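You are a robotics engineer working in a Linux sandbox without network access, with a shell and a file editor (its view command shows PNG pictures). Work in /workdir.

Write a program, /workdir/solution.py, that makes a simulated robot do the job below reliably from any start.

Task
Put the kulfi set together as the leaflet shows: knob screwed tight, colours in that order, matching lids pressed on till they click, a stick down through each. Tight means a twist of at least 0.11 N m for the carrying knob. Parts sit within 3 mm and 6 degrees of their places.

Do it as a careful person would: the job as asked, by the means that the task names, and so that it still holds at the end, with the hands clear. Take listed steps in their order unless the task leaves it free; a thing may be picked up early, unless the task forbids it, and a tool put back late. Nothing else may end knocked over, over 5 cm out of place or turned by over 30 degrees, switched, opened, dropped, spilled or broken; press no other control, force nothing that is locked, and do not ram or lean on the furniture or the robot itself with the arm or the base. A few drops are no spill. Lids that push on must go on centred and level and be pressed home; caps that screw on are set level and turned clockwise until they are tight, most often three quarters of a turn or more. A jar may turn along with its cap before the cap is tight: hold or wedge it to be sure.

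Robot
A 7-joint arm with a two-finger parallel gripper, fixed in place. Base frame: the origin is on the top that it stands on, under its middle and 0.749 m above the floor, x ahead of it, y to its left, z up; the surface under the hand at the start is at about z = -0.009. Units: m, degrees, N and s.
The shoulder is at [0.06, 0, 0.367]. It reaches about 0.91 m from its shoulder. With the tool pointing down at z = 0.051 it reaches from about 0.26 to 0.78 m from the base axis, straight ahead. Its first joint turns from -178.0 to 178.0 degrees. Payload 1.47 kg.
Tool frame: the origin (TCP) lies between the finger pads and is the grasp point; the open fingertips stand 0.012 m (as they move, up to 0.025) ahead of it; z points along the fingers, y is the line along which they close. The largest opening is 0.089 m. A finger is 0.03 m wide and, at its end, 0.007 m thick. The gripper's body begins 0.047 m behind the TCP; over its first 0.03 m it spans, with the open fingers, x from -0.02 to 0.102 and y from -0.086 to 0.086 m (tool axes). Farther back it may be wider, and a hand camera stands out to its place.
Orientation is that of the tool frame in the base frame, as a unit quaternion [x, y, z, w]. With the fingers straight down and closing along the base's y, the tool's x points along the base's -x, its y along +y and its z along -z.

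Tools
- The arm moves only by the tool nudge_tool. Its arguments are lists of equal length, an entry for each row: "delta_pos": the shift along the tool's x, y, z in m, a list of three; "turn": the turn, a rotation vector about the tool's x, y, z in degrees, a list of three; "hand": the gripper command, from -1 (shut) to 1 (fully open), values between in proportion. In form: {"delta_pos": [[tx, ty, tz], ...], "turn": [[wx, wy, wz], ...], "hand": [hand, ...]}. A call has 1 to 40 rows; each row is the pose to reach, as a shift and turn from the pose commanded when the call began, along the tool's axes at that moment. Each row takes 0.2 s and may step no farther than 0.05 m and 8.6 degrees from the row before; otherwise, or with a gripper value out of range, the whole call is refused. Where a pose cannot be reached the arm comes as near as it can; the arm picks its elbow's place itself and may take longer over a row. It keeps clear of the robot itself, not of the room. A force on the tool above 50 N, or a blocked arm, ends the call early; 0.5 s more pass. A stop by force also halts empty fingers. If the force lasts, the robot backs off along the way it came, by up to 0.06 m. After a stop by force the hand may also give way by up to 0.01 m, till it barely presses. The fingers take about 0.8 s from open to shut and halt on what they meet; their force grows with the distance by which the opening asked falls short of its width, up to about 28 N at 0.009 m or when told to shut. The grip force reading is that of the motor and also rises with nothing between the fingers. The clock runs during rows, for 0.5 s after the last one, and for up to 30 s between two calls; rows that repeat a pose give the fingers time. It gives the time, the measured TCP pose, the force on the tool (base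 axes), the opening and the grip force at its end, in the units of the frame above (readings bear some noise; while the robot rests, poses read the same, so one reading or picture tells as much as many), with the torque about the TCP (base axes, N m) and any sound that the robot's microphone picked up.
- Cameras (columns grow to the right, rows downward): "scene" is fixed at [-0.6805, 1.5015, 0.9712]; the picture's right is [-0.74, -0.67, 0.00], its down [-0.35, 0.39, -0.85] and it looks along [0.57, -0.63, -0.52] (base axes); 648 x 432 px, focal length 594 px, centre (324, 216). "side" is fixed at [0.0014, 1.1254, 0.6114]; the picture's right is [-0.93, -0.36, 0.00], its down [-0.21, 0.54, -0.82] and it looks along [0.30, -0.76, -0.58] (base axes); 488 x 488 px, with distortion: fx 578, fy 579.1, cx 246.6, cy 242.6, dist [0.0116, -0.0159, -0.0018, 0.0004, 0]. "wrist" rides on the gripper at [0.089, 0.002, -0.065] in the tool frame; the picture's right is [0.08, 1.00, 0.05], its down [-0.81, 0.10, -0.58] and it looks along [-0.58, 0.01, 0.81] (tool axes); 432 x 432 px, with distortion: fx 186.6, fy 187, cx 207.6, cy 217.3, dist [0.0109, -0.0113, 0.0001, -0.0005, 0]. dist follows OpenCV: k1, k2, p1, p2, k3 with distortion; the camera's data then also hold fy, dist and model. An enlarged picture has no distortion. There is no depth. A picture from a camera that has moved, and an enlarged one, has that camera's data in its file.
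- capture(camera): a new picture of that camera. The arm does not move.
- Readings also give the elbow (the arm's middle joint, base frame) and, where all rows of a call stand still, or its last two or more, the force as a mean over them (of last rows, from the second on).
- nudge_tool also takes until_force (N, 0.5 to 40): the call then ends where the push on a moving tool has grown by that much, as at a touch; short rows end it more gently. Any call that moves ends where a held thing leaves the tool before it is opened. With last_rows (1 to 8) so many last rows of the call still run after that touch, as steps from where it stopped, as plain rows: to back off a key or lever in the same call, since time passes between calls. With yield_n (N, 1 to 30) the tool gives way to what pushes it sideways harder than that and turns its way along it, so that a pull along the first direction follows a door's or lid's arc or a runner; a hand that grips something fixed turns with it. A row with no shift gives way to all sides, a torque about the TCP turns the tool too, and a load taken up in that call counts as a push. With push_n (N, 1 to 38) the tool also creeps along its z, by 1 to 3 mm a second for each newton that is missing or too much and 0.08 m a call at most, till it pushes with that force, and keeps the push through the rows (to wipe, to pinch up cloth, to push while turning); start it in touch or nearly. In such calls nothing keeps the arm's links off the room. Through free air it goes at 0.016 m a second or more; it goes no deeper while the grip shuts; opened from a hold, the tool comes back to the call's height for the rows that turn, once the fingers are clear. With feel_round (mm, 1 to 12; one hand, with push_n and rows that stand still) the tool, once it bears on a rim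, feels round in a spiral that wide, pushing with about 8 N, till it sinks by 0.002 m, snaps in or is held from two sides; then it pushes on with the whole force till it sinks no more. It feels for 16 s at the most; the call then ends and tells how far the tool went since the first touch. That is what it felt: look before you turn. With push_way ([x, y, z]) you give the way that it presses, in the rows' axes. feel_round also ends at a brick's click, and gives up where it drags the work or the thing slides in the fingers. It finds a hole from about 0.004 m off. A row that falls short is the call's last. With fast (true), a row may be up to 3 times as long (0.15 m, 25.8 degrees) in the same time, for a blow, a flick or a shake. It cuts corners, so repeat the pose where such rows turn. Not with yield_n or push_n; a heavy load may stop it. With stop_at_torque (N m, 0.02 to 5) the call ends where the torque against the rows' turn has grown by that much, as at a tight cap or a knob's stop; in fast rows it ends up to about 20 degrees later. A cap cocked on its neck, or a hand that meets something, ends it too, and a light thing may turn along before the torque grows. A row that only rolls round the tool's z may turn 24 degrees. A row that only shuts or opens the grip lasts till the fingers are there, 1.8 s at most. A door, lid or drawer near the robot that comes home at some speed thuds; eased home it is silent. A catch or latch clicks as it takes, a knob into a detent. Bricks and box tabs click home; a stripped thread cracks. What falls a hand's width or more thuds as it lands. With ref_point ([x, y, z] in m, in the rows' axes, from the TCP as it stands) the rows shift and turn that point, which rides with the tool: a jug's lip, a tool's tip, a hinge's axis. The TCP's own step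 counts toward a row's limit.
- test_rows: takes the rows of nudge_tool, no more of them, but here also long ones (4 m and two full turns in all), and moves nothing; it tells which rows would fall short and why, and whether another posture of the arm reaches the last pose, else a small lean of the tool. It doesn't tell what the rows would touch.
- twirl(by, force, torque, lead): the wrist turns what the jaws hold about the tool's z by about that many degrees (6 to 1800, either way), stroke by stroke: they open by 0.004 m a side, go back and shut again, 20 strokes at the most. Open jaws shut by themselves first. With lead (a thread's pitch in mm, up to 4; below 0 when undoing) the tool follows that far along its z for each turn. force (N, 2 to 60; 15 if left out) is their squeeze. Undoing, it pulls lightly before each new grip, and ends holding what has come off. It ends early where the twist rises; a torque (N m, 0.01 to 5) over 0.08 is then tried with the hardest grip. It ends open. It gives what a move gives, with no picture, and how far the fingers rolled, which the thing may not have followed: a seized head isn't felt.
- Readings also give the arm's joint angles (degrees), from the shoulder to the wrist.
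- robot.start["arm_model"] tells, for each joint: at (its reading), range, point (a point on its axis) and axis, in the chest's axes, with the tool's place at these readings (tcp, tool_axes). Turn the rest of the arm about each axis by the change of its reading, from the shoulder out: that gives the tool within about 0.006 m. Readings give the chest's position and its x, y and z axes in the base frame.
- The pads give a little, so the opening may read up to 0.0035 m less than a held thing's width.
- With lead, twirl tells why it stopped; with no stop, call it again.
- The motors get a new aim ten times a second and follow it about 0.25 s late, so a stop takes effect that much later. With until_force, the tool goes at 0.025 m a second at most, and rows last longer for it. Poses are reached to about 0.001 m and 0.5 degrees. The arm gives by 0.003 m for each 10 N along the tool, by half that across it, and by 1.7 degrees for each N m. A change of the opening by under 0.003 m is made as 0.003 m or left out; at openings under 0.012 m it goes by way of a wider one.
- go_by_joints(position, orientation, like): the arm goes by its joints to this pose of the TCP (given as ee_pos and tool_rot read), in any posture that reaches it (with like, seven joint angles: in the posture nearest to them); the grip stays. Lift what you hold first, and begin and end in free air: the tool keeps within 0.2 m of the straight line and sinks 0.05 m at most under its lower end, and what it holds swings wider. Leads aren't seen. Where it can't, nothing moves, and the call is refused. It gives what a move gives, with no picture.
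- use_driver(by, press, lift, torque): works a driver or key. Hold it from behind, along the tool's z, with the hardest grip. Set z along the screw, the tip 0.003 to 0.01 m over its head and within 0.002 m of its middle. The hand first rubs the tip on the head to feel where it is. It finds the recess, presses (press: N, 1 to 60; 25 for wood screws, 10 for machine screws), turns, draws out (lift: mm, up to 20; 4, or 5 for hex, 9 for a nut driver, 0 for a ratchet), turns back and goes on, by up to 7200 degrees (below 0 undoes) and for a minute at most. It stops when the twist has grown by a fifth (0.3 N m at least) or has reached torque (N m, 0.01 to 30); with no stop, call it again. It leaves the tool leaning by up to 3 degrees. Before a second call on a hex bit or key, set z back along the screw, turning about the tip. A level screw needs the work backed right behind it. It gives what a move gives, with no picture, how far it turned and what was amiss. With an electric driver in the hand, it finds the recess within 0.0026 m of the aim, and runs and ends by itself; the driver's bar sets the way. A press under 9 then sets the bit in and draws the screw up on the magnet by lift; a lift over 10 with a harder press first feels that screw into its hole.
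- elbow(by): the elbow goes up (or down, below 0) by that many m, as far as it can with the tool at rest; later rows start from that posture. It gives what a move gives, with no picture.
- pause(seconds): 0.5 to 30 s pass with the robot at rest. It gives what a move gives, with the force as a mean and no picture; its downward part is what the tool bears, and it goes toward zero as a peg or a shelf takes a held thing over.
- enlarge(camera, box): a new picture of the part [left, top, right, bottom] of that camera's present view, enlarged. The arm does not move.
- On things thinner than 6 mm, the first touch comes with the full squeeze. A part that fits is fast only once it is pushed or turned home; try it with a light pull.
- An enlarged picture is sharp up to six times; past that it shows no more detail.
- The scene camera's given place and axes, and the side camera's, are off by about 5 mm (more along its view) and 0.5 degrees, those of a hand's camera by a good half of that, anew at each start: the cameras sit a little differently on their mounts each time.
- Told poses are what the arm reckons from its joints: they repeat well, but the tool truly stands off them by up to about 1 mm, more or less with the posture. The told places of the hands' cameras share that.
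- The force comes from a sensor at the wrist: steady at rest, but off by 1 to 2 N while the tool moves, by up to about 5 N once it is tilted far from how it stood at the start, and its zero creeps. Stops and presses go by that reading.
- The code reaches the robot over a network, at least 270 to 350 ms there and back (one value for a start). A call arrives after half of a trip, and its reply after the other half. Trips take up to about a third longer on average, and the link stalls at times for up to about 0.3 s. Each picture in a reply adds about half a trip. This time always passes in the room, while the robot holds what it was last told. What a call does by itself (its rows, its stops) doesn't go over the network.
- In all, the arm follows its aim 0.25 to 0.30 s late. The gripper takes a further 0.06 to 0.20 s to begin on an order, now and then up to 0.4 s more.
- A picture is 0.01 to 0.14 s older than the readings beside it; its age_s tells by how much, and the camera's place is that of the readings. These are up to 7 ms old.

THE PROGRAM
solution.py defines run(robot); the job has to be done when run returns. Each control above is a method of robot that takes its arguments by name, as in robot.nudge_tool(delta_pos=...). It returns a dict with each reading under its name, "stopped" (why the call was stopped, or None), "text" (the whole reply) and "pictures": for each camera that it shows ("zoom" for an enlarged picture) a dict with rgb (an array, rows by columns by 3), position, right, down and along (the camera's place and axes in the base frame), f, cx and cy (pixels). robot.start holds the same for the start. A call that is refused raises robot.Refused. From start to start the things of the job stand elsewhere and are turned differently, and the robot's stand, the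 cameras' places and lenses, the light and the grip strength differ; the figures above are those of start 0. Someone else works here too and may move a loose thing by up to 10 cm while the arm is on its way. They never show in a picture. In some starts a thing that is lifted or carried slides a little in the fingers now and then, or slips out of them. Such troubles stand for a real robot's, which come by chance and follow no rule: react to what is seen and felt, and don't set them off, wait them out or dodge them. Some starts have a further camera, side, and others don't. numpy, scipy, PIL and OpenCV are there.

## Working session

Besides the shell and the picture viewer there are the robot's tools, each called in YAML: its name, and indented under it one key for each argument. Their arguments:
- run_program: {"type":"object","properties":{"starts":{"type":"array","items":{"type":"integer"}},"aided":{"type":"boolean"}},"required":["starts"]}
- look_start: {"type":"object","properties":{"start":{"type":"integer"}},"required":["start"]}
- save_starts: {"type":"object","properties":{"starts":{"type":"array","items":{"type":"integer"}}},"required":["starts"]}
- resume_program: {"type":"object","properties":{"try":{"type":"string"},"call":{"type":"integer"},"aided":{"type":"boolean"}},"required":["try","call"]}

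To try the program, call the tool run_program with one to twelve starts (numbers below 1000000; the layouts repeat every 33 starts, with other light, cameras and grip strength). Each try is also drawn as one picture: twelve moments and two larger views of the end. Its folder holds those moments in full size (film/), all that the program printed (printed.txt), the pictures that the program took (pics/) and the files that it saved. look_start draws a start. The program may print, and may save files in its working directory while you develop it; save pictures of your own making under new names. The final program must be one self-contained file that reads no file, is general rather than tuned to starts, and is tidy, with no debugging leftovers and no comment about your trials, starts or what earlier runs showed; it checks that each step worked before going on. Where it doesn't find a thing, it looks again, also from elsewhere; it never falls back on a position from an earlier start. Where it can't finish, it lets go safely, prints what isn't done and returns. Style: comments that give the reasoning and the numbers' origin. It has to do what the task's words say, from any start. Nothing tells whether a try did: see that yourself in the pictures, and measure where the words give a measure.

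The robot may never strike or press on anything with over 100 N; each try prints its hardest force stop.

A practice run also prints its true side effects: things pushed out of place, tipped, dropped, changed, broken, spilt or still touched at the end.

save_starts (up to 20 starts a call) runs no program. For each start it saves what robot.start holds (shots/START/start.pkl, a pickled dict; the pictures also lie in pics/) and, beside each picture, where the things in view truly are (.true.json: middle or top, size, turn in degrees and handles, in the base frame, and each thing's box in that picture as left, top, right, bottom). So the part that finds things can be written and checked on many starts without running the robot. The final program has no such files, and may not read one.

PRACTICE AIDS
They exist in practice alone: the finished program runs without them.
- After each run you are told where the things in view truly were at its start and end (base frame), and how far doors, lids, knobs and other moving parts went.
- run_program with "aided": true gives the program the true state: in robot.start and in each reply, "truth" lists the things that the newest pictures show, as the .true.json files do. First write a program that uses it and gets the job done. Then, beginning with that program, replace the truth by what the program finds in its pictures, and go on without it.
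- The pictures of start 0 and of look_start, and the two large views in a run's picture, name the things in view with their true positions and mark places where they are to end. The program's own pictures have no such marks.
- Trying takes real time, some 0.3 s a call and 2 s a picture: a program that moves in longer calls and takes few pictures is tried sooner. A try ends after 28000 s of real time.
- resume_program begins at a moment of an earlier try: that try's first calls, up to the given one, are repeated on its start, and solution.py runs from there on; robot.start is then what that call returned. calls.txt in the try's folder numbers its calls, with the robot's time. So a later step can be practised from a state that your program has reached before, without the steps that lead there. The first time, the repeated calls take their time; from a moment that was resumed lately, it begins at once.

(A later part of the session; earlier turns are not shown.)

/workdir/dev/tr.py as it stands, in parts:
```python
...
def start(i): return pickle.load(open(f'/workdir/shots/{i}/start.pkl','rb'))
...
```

View /workdir/dev/m0.png

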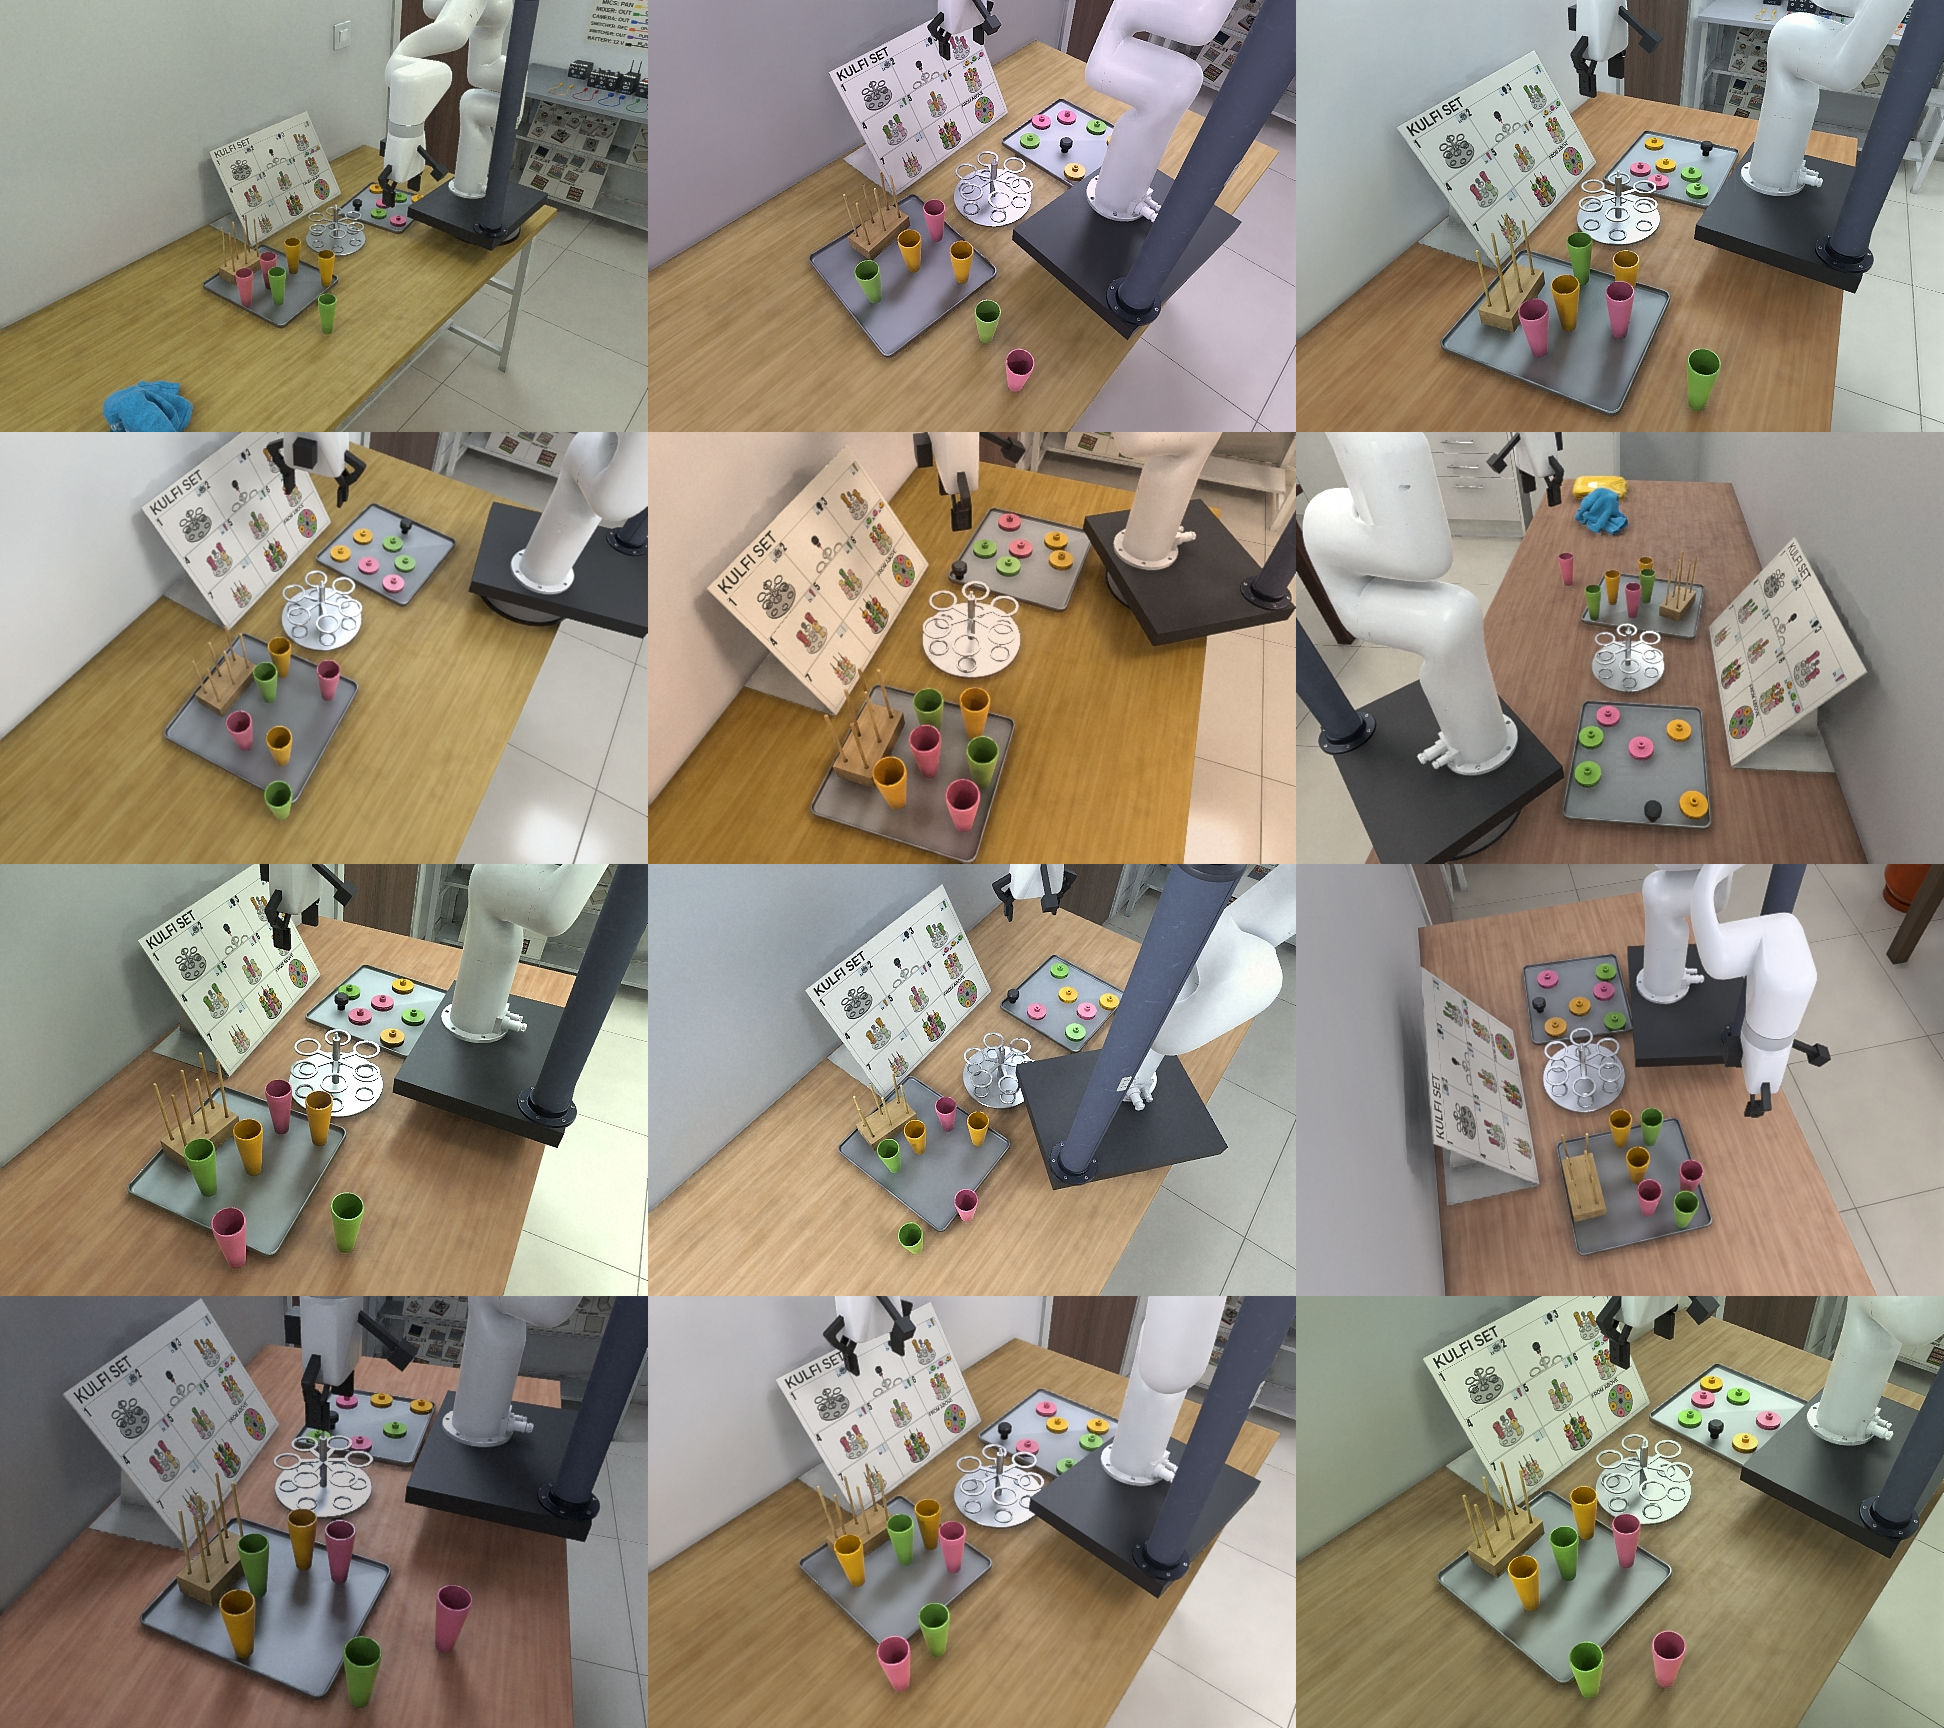

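View /workdir/dev/m2.png

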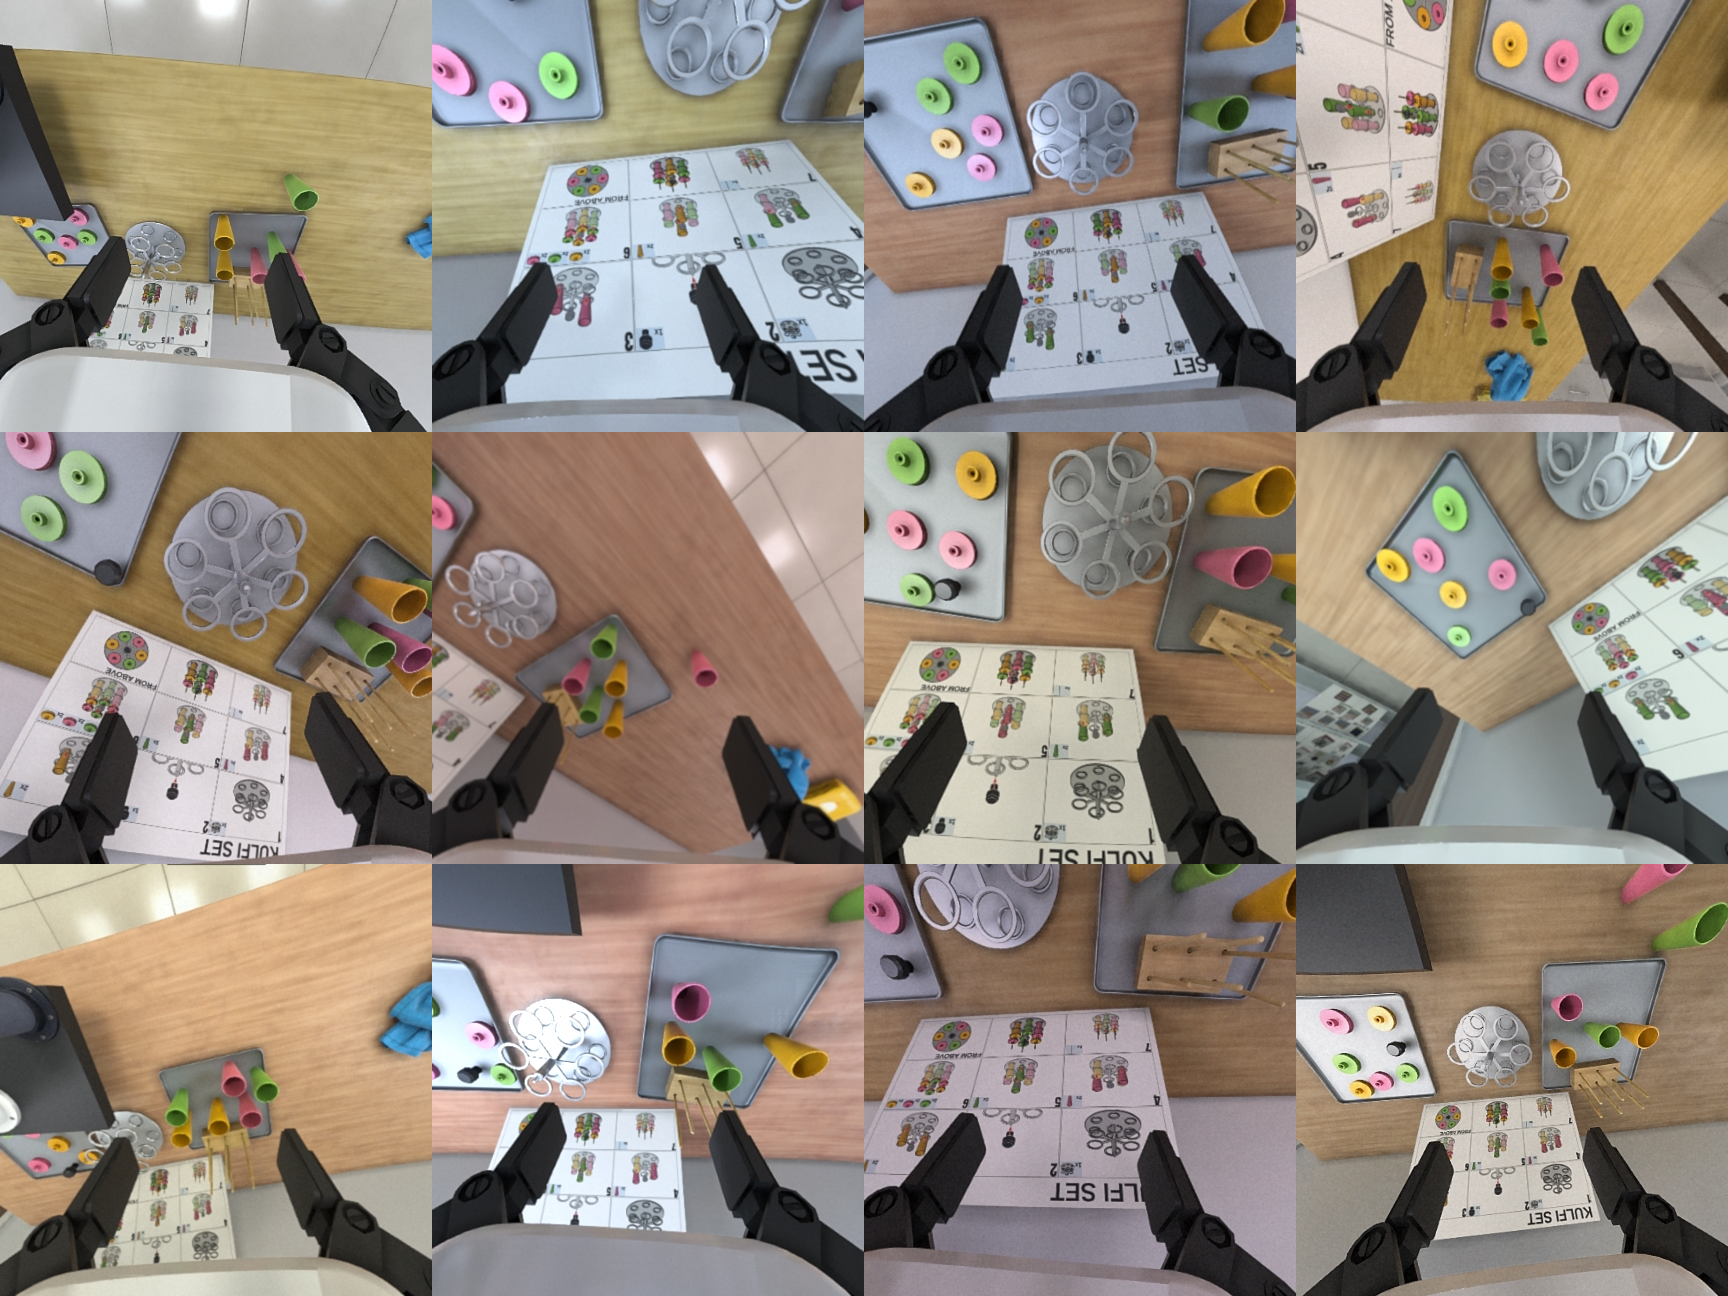

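```bash
cd /workdir; cat > solution.py <<'E'
import numpy as np, pickle, time
def run(robot):
    print(robot.start.get('truth'))
    out=[]
    for cam,box in [('scene',[100,40,320,260]),('wrist',[140,185,280,325]),('wrist',[230,185,370,325]),('wrist',[150,60,290,200]),('wrist',[60,105,150,195]),('wrist',[332,110,432,210]),('scene',[270,160,370,260]),('scene',[370,125,440,195]),('scene',[170,215,290,335]),('wrist',[150,205,205,260])]:
        t=time.time()
        r=robot.enlarge(camera=cam,box=box)
        print(r['text'],time.time()-t,r.keys())
        print({k:{a:(b if a!='rgb' else b.shape) for a,b in v.items()} for k,v in r['pictures'].items()})
    r=robot.capture(camera='wrist'); print(r['text'],r.keys())
    r=robot.nudge_tool(delta_pos=[[0,0,-0.01]],turn=[[0,0,0]],hand=[1]); print(r['text'],r.keys(),r['pictures'].keys())
    r=robot.test_rows(delta_pos=[[0,0,-0.01],[0.3,0,0.2]],turn=[[0,0,0]]*2,hand=[1]*2); print(r)
    r=robot.pause(seconds=0.5); print(r)
    print([x for x in dir(robot) if not x.startswith('_')])
E
```

```text
(no output)
```

run_program:
  starts: [2]
  aided: true

```text
start 2: the program ran to its end; ended at 9 s after 14 calls; force stops 0; side effects: none; picture: runs/004_start2/film.png
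truly, at the start (base frame, m): kulfi stand middle [0.329, 0.154, 0.059], turned -62.0 degrees; green kulfi mould middle [0.022, 0.472, 0.046], turned -99.0 degrees; bamboo stick middle [0.396, 0.409, 0.079], turned -88.0 degrees; pink kulfi mould middle [0.27, 0.511, 0.05], turned -81.0 degrees; bamboo stick middle [0.362, 0.404, 0.079], turned -59.0 degrees; yellow kulfi mould middle [0.258, 0.447, 0.05], turned 177.0 degrees; bamboo stick middle [0.384, 0.455, 0.079], turned -128.0 degrees; green kulfi mould middle [0.296, 0.348, 0.05], turned 34.0 degrees; bamboo stick middle [0.354, 0.447, 0.079], turned -79.0 degrees; pink kulfi mould middle [0.178, 0.418, 0.05], turned -9.0 degrees; bamboo stick middle [0.377, 0.497, 0.079], turned -115.0 degrees; yellow kulfi mould middle [0.204, 0.351, 0.05], turned -173.0 degrees; bamboo stick middle [0.343, 0.492, 0.079], turned -115.0 degrees; carrying knob middle [0.264, -0.191, 0.019], turned 134.0 degrees; green mould lid middle [0.257, -0.076, 0.013], turned 153.0 degrees; pink mould lid middle [0.374, -0.036, 0.013], turned 47.0 degrees
truly, at the end (base frame, m): kulfi stand middle [0.329, 0.154, 0.059], turned -62.0 degrees; green kulfi mould middle [0.022, 0.472, 0.046], turned -99.0 degrees; bamboo stick middle [0.396, 0.409, 0.079], turned -88.0 degrees; pink kulfi mould middle [0.27, 0.511, 0.05], turned -81.0 degrees; bamboo stick middle [0.362, 0.404, 0.079], turned -59.0 degrees; yellow kulfi mould middle [0.258, 0.447, 0.05], turned 177.0 degrees; bamboo stick middle [0.384, 0.455, 0.079], turned -128.0 degrees; green kulfi mould middle [0.296, 0.348, 0.05], turned 34.0 degrees; bamboo stick middle [0.354, 0.447, 0.079], turned -79.0 degrees; pink kulfi mould middle [0.178, 0.418, 0.05], turned -9.0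 degrees; bamboo stick middle [0.377, 0.497, 0.079], turned -115.0 degrees; yellow kulfi mould middle [0.204, 0.351, 0.05], turned -173.0 degrees; bamboo stick middle [0.343, 0.492, 0.079], turned -115.0 degrees; carrying knob middle [0.264, -0.191, 0.019], turned 134.0 degrees; green mould lid middle [0.257, -0.076, 0.013], turned 153.0 degrees; pink mould lid middle [0.374, -0.036, 0.013], turned 47.0 degrees
ition': [-0.0002, 0.0002, 0.3671], 'chest axes': [[1.0, 0.0, 0.0], [0.0, 1.0, 0.0], [0.0, 0.0, 1.0]], 'truth': [{'name': 'kulfi stand', 'centre': [0.329, 0.154, 0.059], 'size': [0.177, 0.177, 0.122], 'yaw': -62.0, 'tilt': 0, 'foot_top_z': [-0.002, 0.12]}, {'name': 'green kulfi mould', 'centre': [0.022, 0.472, 0.046], 'size': [0.043, 0.043, 0.097], 'yaw': -99.0, 'tilt': 0, 'foot_top_z': [-0.002, 0.094]}, {'name': 'bamboo stick', 'centre': [0.396, 0.409, 0.079], 'size': [0.005, 0.005, 0.148], 'yaw': -88.0, 'tilt': 3, 'foot_top_z': [0.005, 0.153]}, {'name': 'pink kulfi mould', 'centre': [0.27, 0.511, 0.05], 'size': [0.043, 0.043, 0.097], 'yaw': -81.0, 'tilt': 0, 'foot_top_z': [0.001, 0.098]}, {'name': 'bamboo stick', 'centre': [0.362, 0.404, 0.079], 'size': [0.005, 0.005, 0.148], 'yaw': -59.0, 'tilt': 2, 'foot_top_z': [0.005, 0.153]}, {'name': 'yellow kulfi mould', 'centre': [0.258, 0.447, 0.05], 'size': [0.043, 0.043, 0.097], 'yaw': 177.0, 'tilt': 0, 'foot_top_z': [0.001, 0.098]}, {'name': 'bamboo stick', 'centre': [0.384, 0.455, 0.079], 'size': [0.005, 0.005, 0.148], 'yaw': -128.0, 'tilt': 0, 'foot_top_z': [0.005, 0.153]}, {'name': 'green kulfi mould', 'centre': [0.296, 0.348, 0.05], 'size': [0.043, 0.043, 0.097], 'yaw': 34.0, 'tilt': 0, 'foot_top_z': [0.001, 0.098]}, {'name': 'bamboo stick', 'centre': [0.354, 0.447, 0.079], 'size': [0.005, 0.005, 0.148], 'yaw': -79.0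, 'tilt': 2, 'foot_top_z': [0.005, 0.153]}, {'name': 'pink kulfi mould', 'centre': [0.178, 0.418, 0.05], 'size': [0.043, 0.043, 0.097], 'yaw': -9.0, 'tilt': 0, 'foot_top_z': [0.001, 0.098]}, {'name': 'bamboo stick', 'centre': [0.377, 0.497, 0.079], 'size': [0.005, 0.005, 0.148], 'yaw': -115.0, 'tilt': 0, 'foot_top_z': [0.005, 0.153]}, {'name': 'yellow kulfi mould', 'centre': [0.204, 0.351, 0.05], 'size': [0.043, 0.043, 0.097], 'yaw': -173.0, 'tilt': 0, 'foot_top_z': [0.001, 0.098]}, {'name': 'bamboo stick', 'centre': [0.343, 0.492, 0.079], 'size': [0.005, 0.005, 0.148], 'yaw': -115.0, 'tilt': 0, 'foot_top_z': [0.005, 0.153]}, {'name': 'carrying knob', 'centre': [0.264, -0.191, 0.019], 'size': [0.032, 0.032, 0.035], 'yaw': 134.0, 'tilt': 0, 'foot_top_z': [0.002, 0.037]}, {'name': 'green mould lid', 'centre': [0.257, -0.076, 0.013], 'size': [0.05, 0.05, 0.023], 'yaw': 153.0, 'tilt': 0, 'foot_top_z': [0.002, 0.024]}, {'name': 'pink mould lid', 'centre': [0.374, -0.036, 0.013], 'size': [0.05, 0.05, 0.023], 'yaw': 47.0, 'tilt': 0, 'foot_top_z': [0.002, 0.024]}], 'pictures': {}}
['Refused', 'start']
```

```bash
cd /workdir/runs/004_start2; ls . pics; cat calls.txt; cut -c1-600 printed.txt | grep -v "^\[{" | sed -n '1,14p;75,140p'; python3 -c "
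import cv2,glob,numpy as np
fs=sorted(glob.glob('pics/*zoom*.png')); print(fs)
ims=[cv2.imread(f) for f in fs]; print([i.shape for i in ims])
ims=[cv2.resize(i,(600,600)) for i in ims]
cv2.imwrite('/workdir/dev/m0.png',np.vstack([np.hstack(ims[r*3:r*3+3]) for r in range(3)]))
"
```

```text
.:
calls.txt
film
film.png
pics
printed.txt
solution.py

pics:
000_scene.json
000_scene.png
000_side.json
000_side.png
000_wrist.json
000_wrist.png
001_zoom.json
001_zoom.png
002_zoom.json
002_zoom.png
003_zoom.json
003_zoom.png
004_zoom.json
004_zoom.png
005_zoom.json
005_zoom.png
006_zoom.json
006_zoom.png
007_zoom.json
007_zoom.png
008_zoom.json
008_zoom.png
009_zoom.json
009_zoom.png
010_zoom.json
010_zoom.png
012_wrist.json
012_wrist.png
1 0.2 s enlarge
2 0.7 s enlarge
3 1.3 s enlarge
4 1.8 s enlarge
5 2.3 s enlarge
6 2.9 s enlarge
7 3.4 s enlarge
8 3.9 s enlarge
9 4.5 s enlarge
10 5.0 s enlarge
11 5.6 s capture
12 6.8 s nudge_tool
13 7.2 s test_rows
14 8.6 s pause
1.96 times; it has an f, cx and cy of its own 0.44889020919799805 dict_keys(['stopped', 'text', '1.96 times; it has an f, cx and cy of its own', 'truth', 'pictures'])
{'zoom': {'position': array([-0.0626,  0.8571,  0.6218]), 'right': array([-0.8711, -0.4911,  0.    ]), 'down': array([-0.2998,  0.5318, -0.792 ]), 'along': array([ 0.389 , -0.6899, -0.6105]), 'f': 936.3, 'cx': 547.9, 'cy': 345.6, 'age_s': 0.088, 'rgb': (432, 648, 3)}}
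3.03 times; it has an f, cx and cy of its own 0.5544977188110352 dict_keys(['stopped', 'text', '3.03 times; it has an f, cx and cy of its own', 'truth', 'pictures'])
{'zoom': {'position': array([0.2729, 0.1491, 0.3705]), 'right': array([0.0486, 0.9982, 0.0364]), 'down': array([ 0.8567, -0.0604,  0.5124]), 'along': array([ 0.5136,  0.0063, -0.858 ]), 'f': 589.8, 'cx': 255.0, 'cy': 90.1, 'age_s': 0.019, 'rgb': (432, 432, 3)}}
2.98 times; it has an f, cx and cy of its own 0.5816619396209717 dict_keys(['stopped', 'text', '2.98 times; it has an f, cx and cy of its own', 'truth', 'pictures'])
{'zoom': {'position': array([0.2728, 0.1491, 0.3705]), 'right': array([0.0485, 0.9982, 0.0363]), 'down': array([ 0.8567, -0.0603,  0.5123]), 'along': array([ 0.5136,  0.0063, -0.8581]), 'f': 579.2, 'cx': -22.1, 'cy': 90.8, 'age_s': 0.048, 'rgb': (432, 432, 3)}}
2.99 times; it has an f, cx and cy of its own 0.6482656002044678 dict_keys(['stopped', 'text', '2.99 times; it has an f, cx and cy of its own', 'truth', 'pictures'])
{'zoom': {'position': array([0.2729, 0.1491, 0.3705]), 'right': array([0.0485, 0.9982, 0.0363]), 'down': array([ 0.8567, -0.0604,  0.5123]), 'along': array([ 0.5136,  0.0063, -0.8581]), 'f': 582.0, 'cx': 223.7, 'cy': 474.3, 'age_s': 0.019, 'rgb': (432, 432, 3)}}
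4.52 times; it has an f, cx and cy of its own 0.648430585861206 dict_keys(['stopped', 'text', '4.52 times; it has an f, cx and cy of its own', 'truth', 'pictures'])
{'zoom': {'position': array([0.2729, 0.1491, 0.3705]), 'right': array([0.0485, 0.9982, 0.0364]), 'down': array([ 0.8567, -0.0604,  0.5123]), 'along': array([ 0.5136,  0.0063, -0.8581]), 'f': 878.3, 'cx': 761.8, 'cy': 515.0, 'age_s': 0.024, 'rgb': (432, 432, 3)}}
3.95 times; it has an f, cx and cy of its own 0.5932385921478271 dict_keys(['stopped', 'text', '3.95 times; it has an f, cx and cy of its own', 'truth', 'pictures'])
{'zoom': {'position': array([0.2729, 0.1491, 0.3705]), 'right': array([0.0485, 0.9982, 0.0364]), 'down': array([ 0.8567, -0.0604,  0.5123]), 'along': array([ 0.5136,  0.0063, -0.8581]), 'f': 768.6, 'cx': -438.3, 'cy': 440.5, 'age_s': 0.052, 'rgb': (432, 432, 3)}}
4.32 times; it has an f, cx and cy of its own 0.5847659111022949 dict_keys(['stopped', 'text', '4.32 times; it has an f, cx and cy of its own', 'truth', 'pictures'])
{'zoom': {'position': array([-0.0626,  0.8571,  0.6218]), 'right': array([-0.8711, -0.4911,  0.    ]), 'down': array([-0.2998,  0.5318, -0.792 ]), 'along': array([ 0.389 , -0.6899, -0.6105]), 'f': 2059.9, 'cx': 341.3, 'cy': 241.9, 'age_s': 0.067, 'rgb': (432, 648, 3)}}
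['pics/001_zoom.png', 'pics/002_zoom.png', 'pics/003_zoom.png', 'pics/004_zoom.png', 'pics/005_zoom.png', 'pics/006_zoom.png', 'pics/007_zoom.png', 'pics/008_zoom.png', 'pics/009_zoom.png', 'pics/010_zoom.png']
[(432, 648, 3), (432, 432, 3), (432, 432, 3), (432, 432, 3), (432, 432, 3), (432, 432, 3), (432, 648, 3), (432, 648, 3), (432, 648, 3), (432, 432, 3)]
```

View /workdir/dev/m0.png

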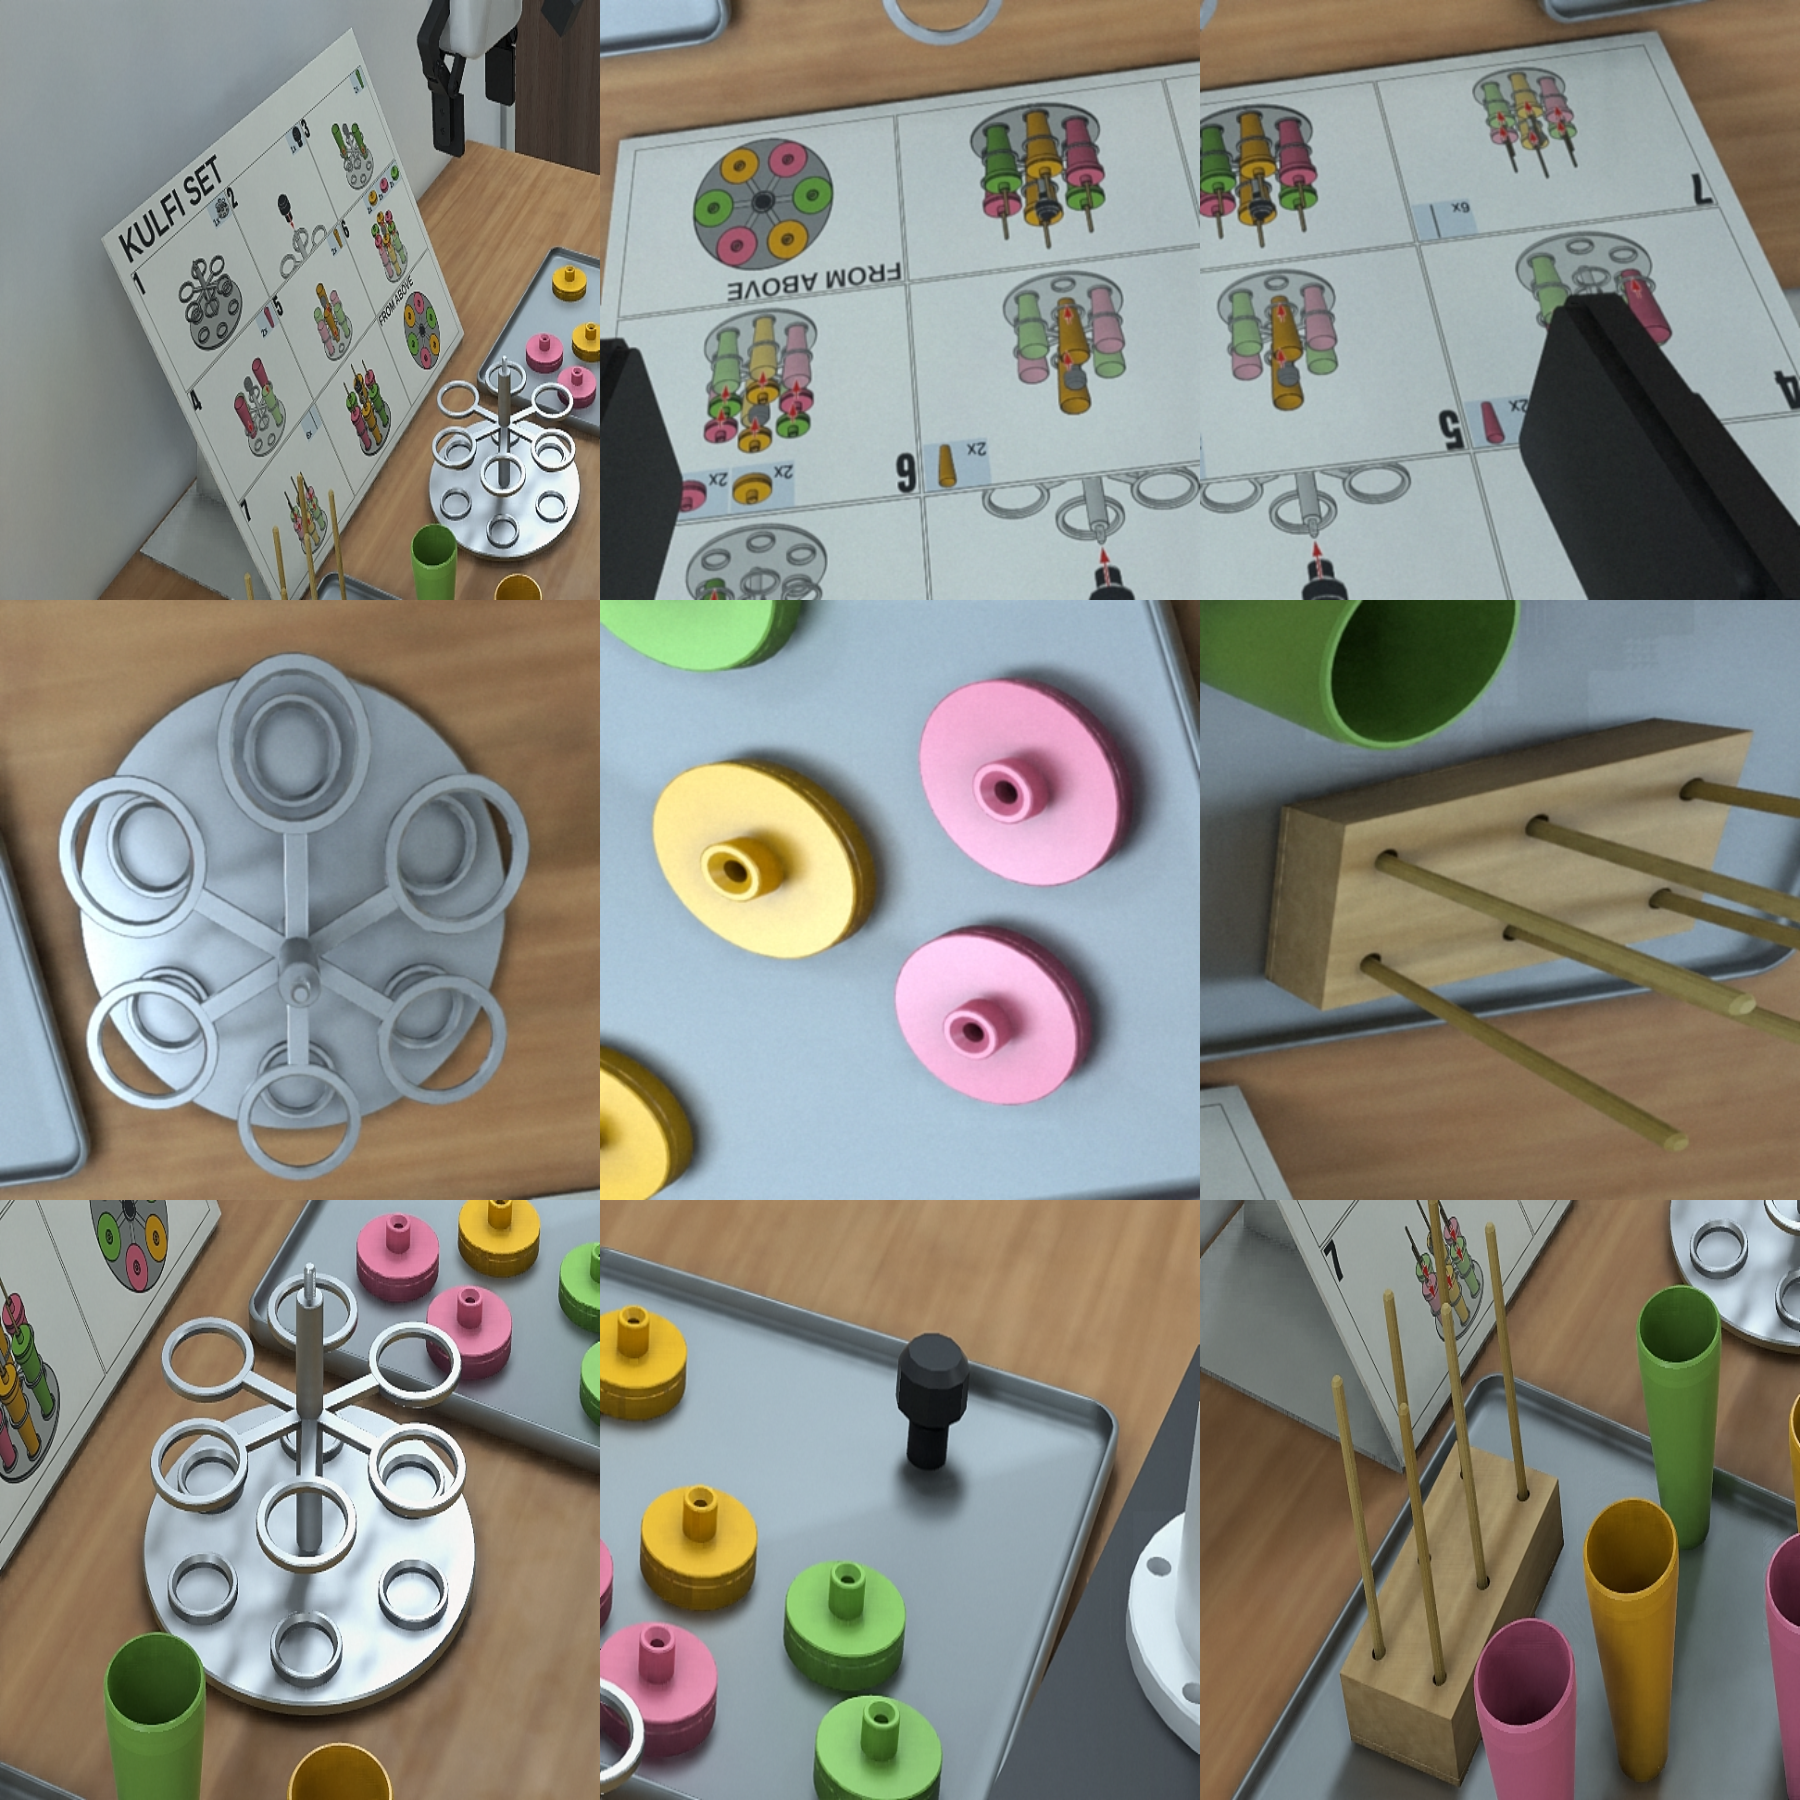

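View /workdir/runs/004_start2/film.png

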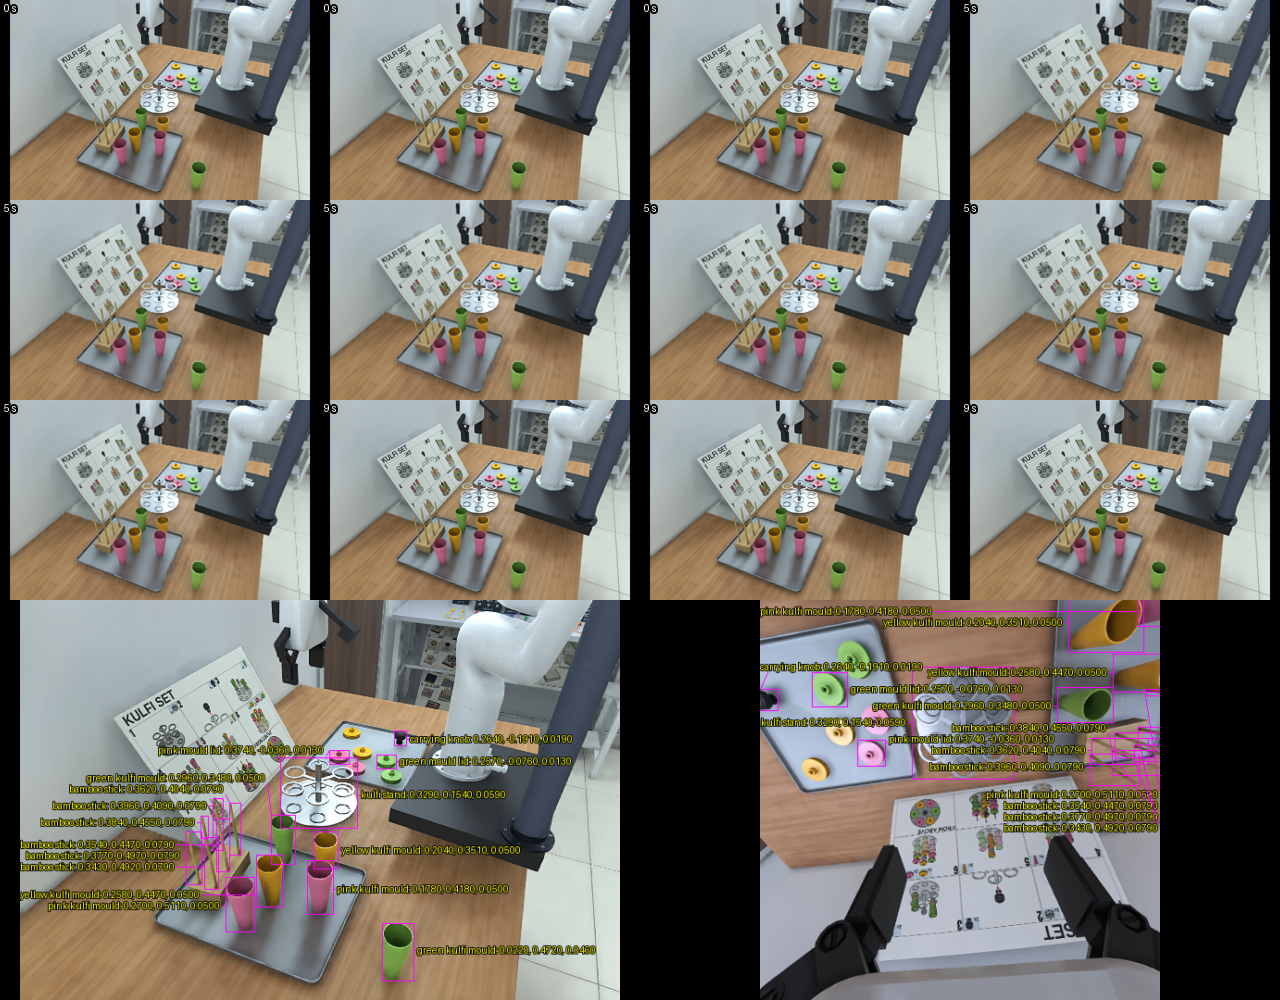

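```bash
cd /workdir/runs/004_start2; cut -c1-900 printed.txt | grep -v "^\[{" | sed -n '19,140p'; ls film
```

```text
7.77 times; it has an f, cx and cy of its own 0.5402319431304932 dict_keys(['stopped', 'text', '7.77 times; it has an f, cx and cy of its own', 'truth', 'pictures'])
{'zoom': {'position': array([0.2729, 0.1491, 0.3705]), 'right': array([0.0485, 0.9982, 0.0363]), 'down': array([ 0.8567, -0.0604,  0.5123]), 'along': array([ 0.5136,  0.0063, -0.8581]), 'f': 1511.9, 'cx': 568.5, 'cy': 73.3, 'age_s': 0.025, 'rgb': (432, 432, 3)}}
taken dict_keys(['stopped', 'text', 'taken', 'truth', 'pictures'])
t: 6.8
ee_pos: [0.3613, 0.1554, 0.3121]
tool_rot: [0.0, 1.0, 0.001, 0.001]
force: [0.0, 0.1, 0.0]
moment: [0.0, -0.01, -0.01]
finger_gap: 0.0888
gripper_force: 0.1
joint angles: [58.4, -28.3, -28.1, 143.1, -14.5, 62.9, -140.1]
elbow: [0.03, -0.097, 0.6471]
joints allow a turn about the tool's z of: [340.0, -80.0]
chest position: [-0.0002, 0.0002, 0.3671]
chest axes: [[1.0, 0.0, 0.0], [0.0, 1.0, 0.0], [0.0, 0.0, 1.0]] dict_keys(['stopped', 'text', 't', 'ee_pos', 'tool_rot', 'force', 'moment', 'finger_gap', 'gripper_force', 'joint angles', 'elbow', "joints allow a turn about the tool's z of", 'chest position', 'chest axes', 'truth', 'pictures']) dict_keys([])
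{'stopped': None, 'text': 'would fall short: row 2 (row 2: joint 2, 4 at its end (1 is at the shoulder); short by 0.07 m and 0.0 degrees; no clear posture reaches the last pose from here)', 'would fall short': 'row 2 (row 2: joint 2, 4 at its end (1 is at the shoulder); short by 0.07 m and 0.0 degrees; no clear posture reaches the last pose from here)', 'truth': [{'name': 'kulfi stand', 'centre': [0.329, 0.154, 0.059], 'size': [0.177, 0.177, 0.122], 'yaw': -62.0, 'tilt': 0, 'foot_top_z': [-0.002, 0.12]}, {'name': 'green kulfi mould', 'centre': [0.022, 0.472, 0.046], 'size': [0.043, 0.043, 0.097], 'yaw': -99.0, 'tilt': 0, 'foot_top_z': [-0.002, 0.094]}, {'name': 'bamboo stick', 'centre': [0.396, 0.409, 0.079], 'size': [0.005, 0.005, 0.148], 'yaw': -88.0, 'tilt': 3, 'foot_top_z': [0.005, 0.153]}, {'name': 'pink kulfi mould', 'centre': [0.27, 0.511, 0.05], 'size': [0.043, 0.043, 0.097], 'ya
{'stopped': None, 'text': 't: 8.6\nee_pos: [0.3614, 0.1554, 0.312]\ntool_rot: [0.0, 1.0, 0.001, 0.001]\nforce: [0.0, 0.0, 0.0]\nmean force: [-0.01, 0.03, -0.02]\nmoment: [0.0, -0.01, -0.01]\nfinger_gap: 0.0888\ngripper_force: 0.1\njoint angles: [58.4, -28.3, -28.1, 143.1, -14.5, 62.9, -140.1]\nelbow: [0.03, -0.096, 0.6469]\nchest position: [-0.0002, 0.0002, 0.3671]\nchest axes: [[1.0, 0.0, 0.0], [0.0, 1.0, 0.0], [0.0, 0.0, 1.0]]', 't': 8.6, 'ee_pos': [0.3614, 0.1554, 0.312], 'tool_rot': [0.0, 1.0, 0.001, 0.001], 'force': [0.0, 0.0, 0.0], 'mean force': [-0.01, 0.03, -0.02], 'moment': [0.0, -0.01, -0.01], 'finger_gap': 0.0888, 'gripper_force': 0.1, 'joint angles': [58.4, -28.3, -28.1, 143.1, -14.5, 62.9, -140.1], 'elbow': [0.03, -0.096, 0.6469], 'chest position': [-0.0002, 0.0002, 0.3671], 'chest axes': [[1.0, 0.0, 0.0], [0.0, 1.0, 0.0], [0.0, 0.0, 1.0]], 'truth': [{'name': 'kulfi stand',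 
['Refused', 'start']
00_0s.png
01_0s.png
02_0s.png
03_5s.png
04_5s.png
05_5s.png
06_5s.png
07_5s.png
08_5s.png
09_9s.png
10_9s.png
11_9s.png
```

```bash
cd /workdir; cat > dev/base.py <<'E'
import numpy as np, pickle, time, os, cv2
from scipy.spatial.transform import Rotation as Rot
np.set_printoptions(precision=4,suppress=True,linewidth=200)
def down(yaw):
    c,s=np.cos(np.radians(yaw)),np.sin(np.radians(yaw))
    return np.array([[c,s,0],[s,-c,0],[0,0,-1.]]).T
class Arm:
    def __init__(s,robot):
        s.robot=robot; s.take(robot.start); s.hand=1.; s.pics=[]
        w=robot.start['pictures'].get('wrist') or robot.capture(camera='wrist')['pictures']['wrist']
        s.w=w
        s.cR=s.R.T@np.array([w['right'],w['down'],w['along']]).T; s.cp=s.R.T@(w['position']-s.p)
        s.sc=robot.start['pictures'].get('scene') or robot.capture(camera='scene')['pictures']['scene']
        s.sd=robot.start['pictures'].get('side') or robot.capture(camera='side')['pictures']['side']
    def take(s,r):
        s.r=r; s.p=np.array(r['ee_pos']); s.R=Rot.from_quat(r['tool_rot']).as_matrix(); s.q=np.array(r['joint angles']); return r
    def rows(s,p,R,step=0.04,ang=8):
        d=s.R.T@(np.array(p)-s.p); w=Rot.from_matrix(s.R.T@R).as_rotvec(degrees=True)
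        n=int(max(1,np.ceil(np.linalg.norm(d)/step),np.ceil(np.linalg.norm(w)/ang)))
        return dict(delta_pos=[(d*(i+1)/n).tolist() for i in range(n)],turn=[(w*(i+1)/n).tolist() for i in range(n)],hand=[s.hand]*n)
    def go(s,p,R=None,step=0.04,**k):
        R=s.R if R is None else R
        t=time.time()
        r=s.take(s.robot.nudge_tool(**s.rows(p,R,step),**k))
        print('go',np.array(p),'err',(s.p-p)*1000,Rot.from_matrix(R.T@s.R).as_rotvec(degrees=True).round(2),s.q,r['force'],r['stopped'],r['t'],round(time.time()-t,1),r.get('sound'))
        return r
    def grip(s,h,n=1):
        s.hand=h
        r=s.take(s.robot.nudge_tool(delta_pos=[[0,0,0]]*n,turn=[[0,0,0]]*n,hand=[h]*n))
        print('grip',h,r['finger_gap'],r['gripper_force'],r['force'],r['t']); return r
    def zoom(s,X,rad,tag,cam='wrist'):
        if cam=='wrist':
            w=s.w; c=(s.R@s.cR).T@(np.array(X)-s.p-s.R@s.cp)
        else:
            w=s.sc if cam=='scene' else s.sd; c=np.array([w['right'],w['down'],w['along']])@(np.array(X)-w['position'])
        u,v=w['cx']+w['f']*c[0]/c[2],w['cy']+w['f']*c[1]/c[2]; h=max(30,w['f']*rad*np.linalg.norm(c)/c[2]**2)
        try: r=s.robot.enlarge(camera=cam,box=[u-h,v-h,u+h,v+h])
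        except s.robot.Refused as e: print('refused',e,u,v,h); return
        s.pics.append(dict(r['pictures']['zoom'],tag=tag,p=s.p,R=s.R,truth=r.get('truth'),cam=cam))
    def cap(s,tag,cam='wrist'):
        r=s.robot.capture(camera=cam)
        s.pics.append(dict(r['pictures'][cam],tag=tag,p=s.p,R=s.R,truth=r.get('truth'),cam=cam))
    def save(s): pickle.dump(s.pics,open('pics.pkl','wb'))
def thing(T,n): return [t for t in T if n in t['name']]
E
cat dev/base.py > solution.py; cat >> solution.py <<'E'
def run(robot):
    print(os.getcwd(),os.listdir('.'),os.cpu_count())
    a=Arm(robot); T=robot.start['truth']
    S=np.array(thing(T,'stand')[0]['centre'])
    az=np.degrees(np.arctan2(S[1],S[0]-.06))
    r=a.take(robot.go_by_joints(position=[S[0]+.05,S[1],.3],orientation=Rot.from_matrix(down(az+120)).as_quat().tolist(),like=[az,-20,0,145,0,55,-120]))
    print(r['text'])
    for y in [165,110,55,0,-55,-110,-165]:
        R=down(az+y)
        z=0.2 if y%110==0 else 0.26
        a.go([S[0],S[1],z],R); a.go([S[0],S[1],z],R)
        a.zoom(S,0.1,'stand')
        for k in range(6):
            q=S+0.066*np.array([np.cos(np.radians(az+60*k)),np.sin(np.radians(az+60*k)),0]); q[2]=0.095
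            print(y,k,q,robot.test_rows(**a.rows(q,R))['text'])
    a.go([S[0],S[1],.25],down(az-80))
    a.go([S[0],S[1],.25],down(az))
    for name in ['knob','lid','kulfi mould']:
        K=np.array(thing(T,name)[0]['centre']); z=K[2]*2+0.07
        for y in [-90,0,90]:
            a.go([K[0],K[1],.25],down(y)); a.go([K[0],K[1],z+(.03 if y==0 else 0)],down(y))
            a.zoom(K,0.04 if name!='kulfi mould' else 0.055,name)
            a.go([K[0],K[1],.25],down(y))
        a.go([K[0],K[1],.25],down(0))
    a.go([.15,.35,.25],down(0))
    for y,h in [(0,1),(45,1),(45,-1),(135,-1),(135,0),(135,1)]:
        a.go([.15,.35,.25],down(y)); a.grip(h); a.zoom(a.p+[0,0,.06],.12,'hand','scene'); a.zoom(a.p+[0,0,.06],.14,'hand','side'); a.cap('fingers')
    a.save()
E
```

```text
(no output)
```

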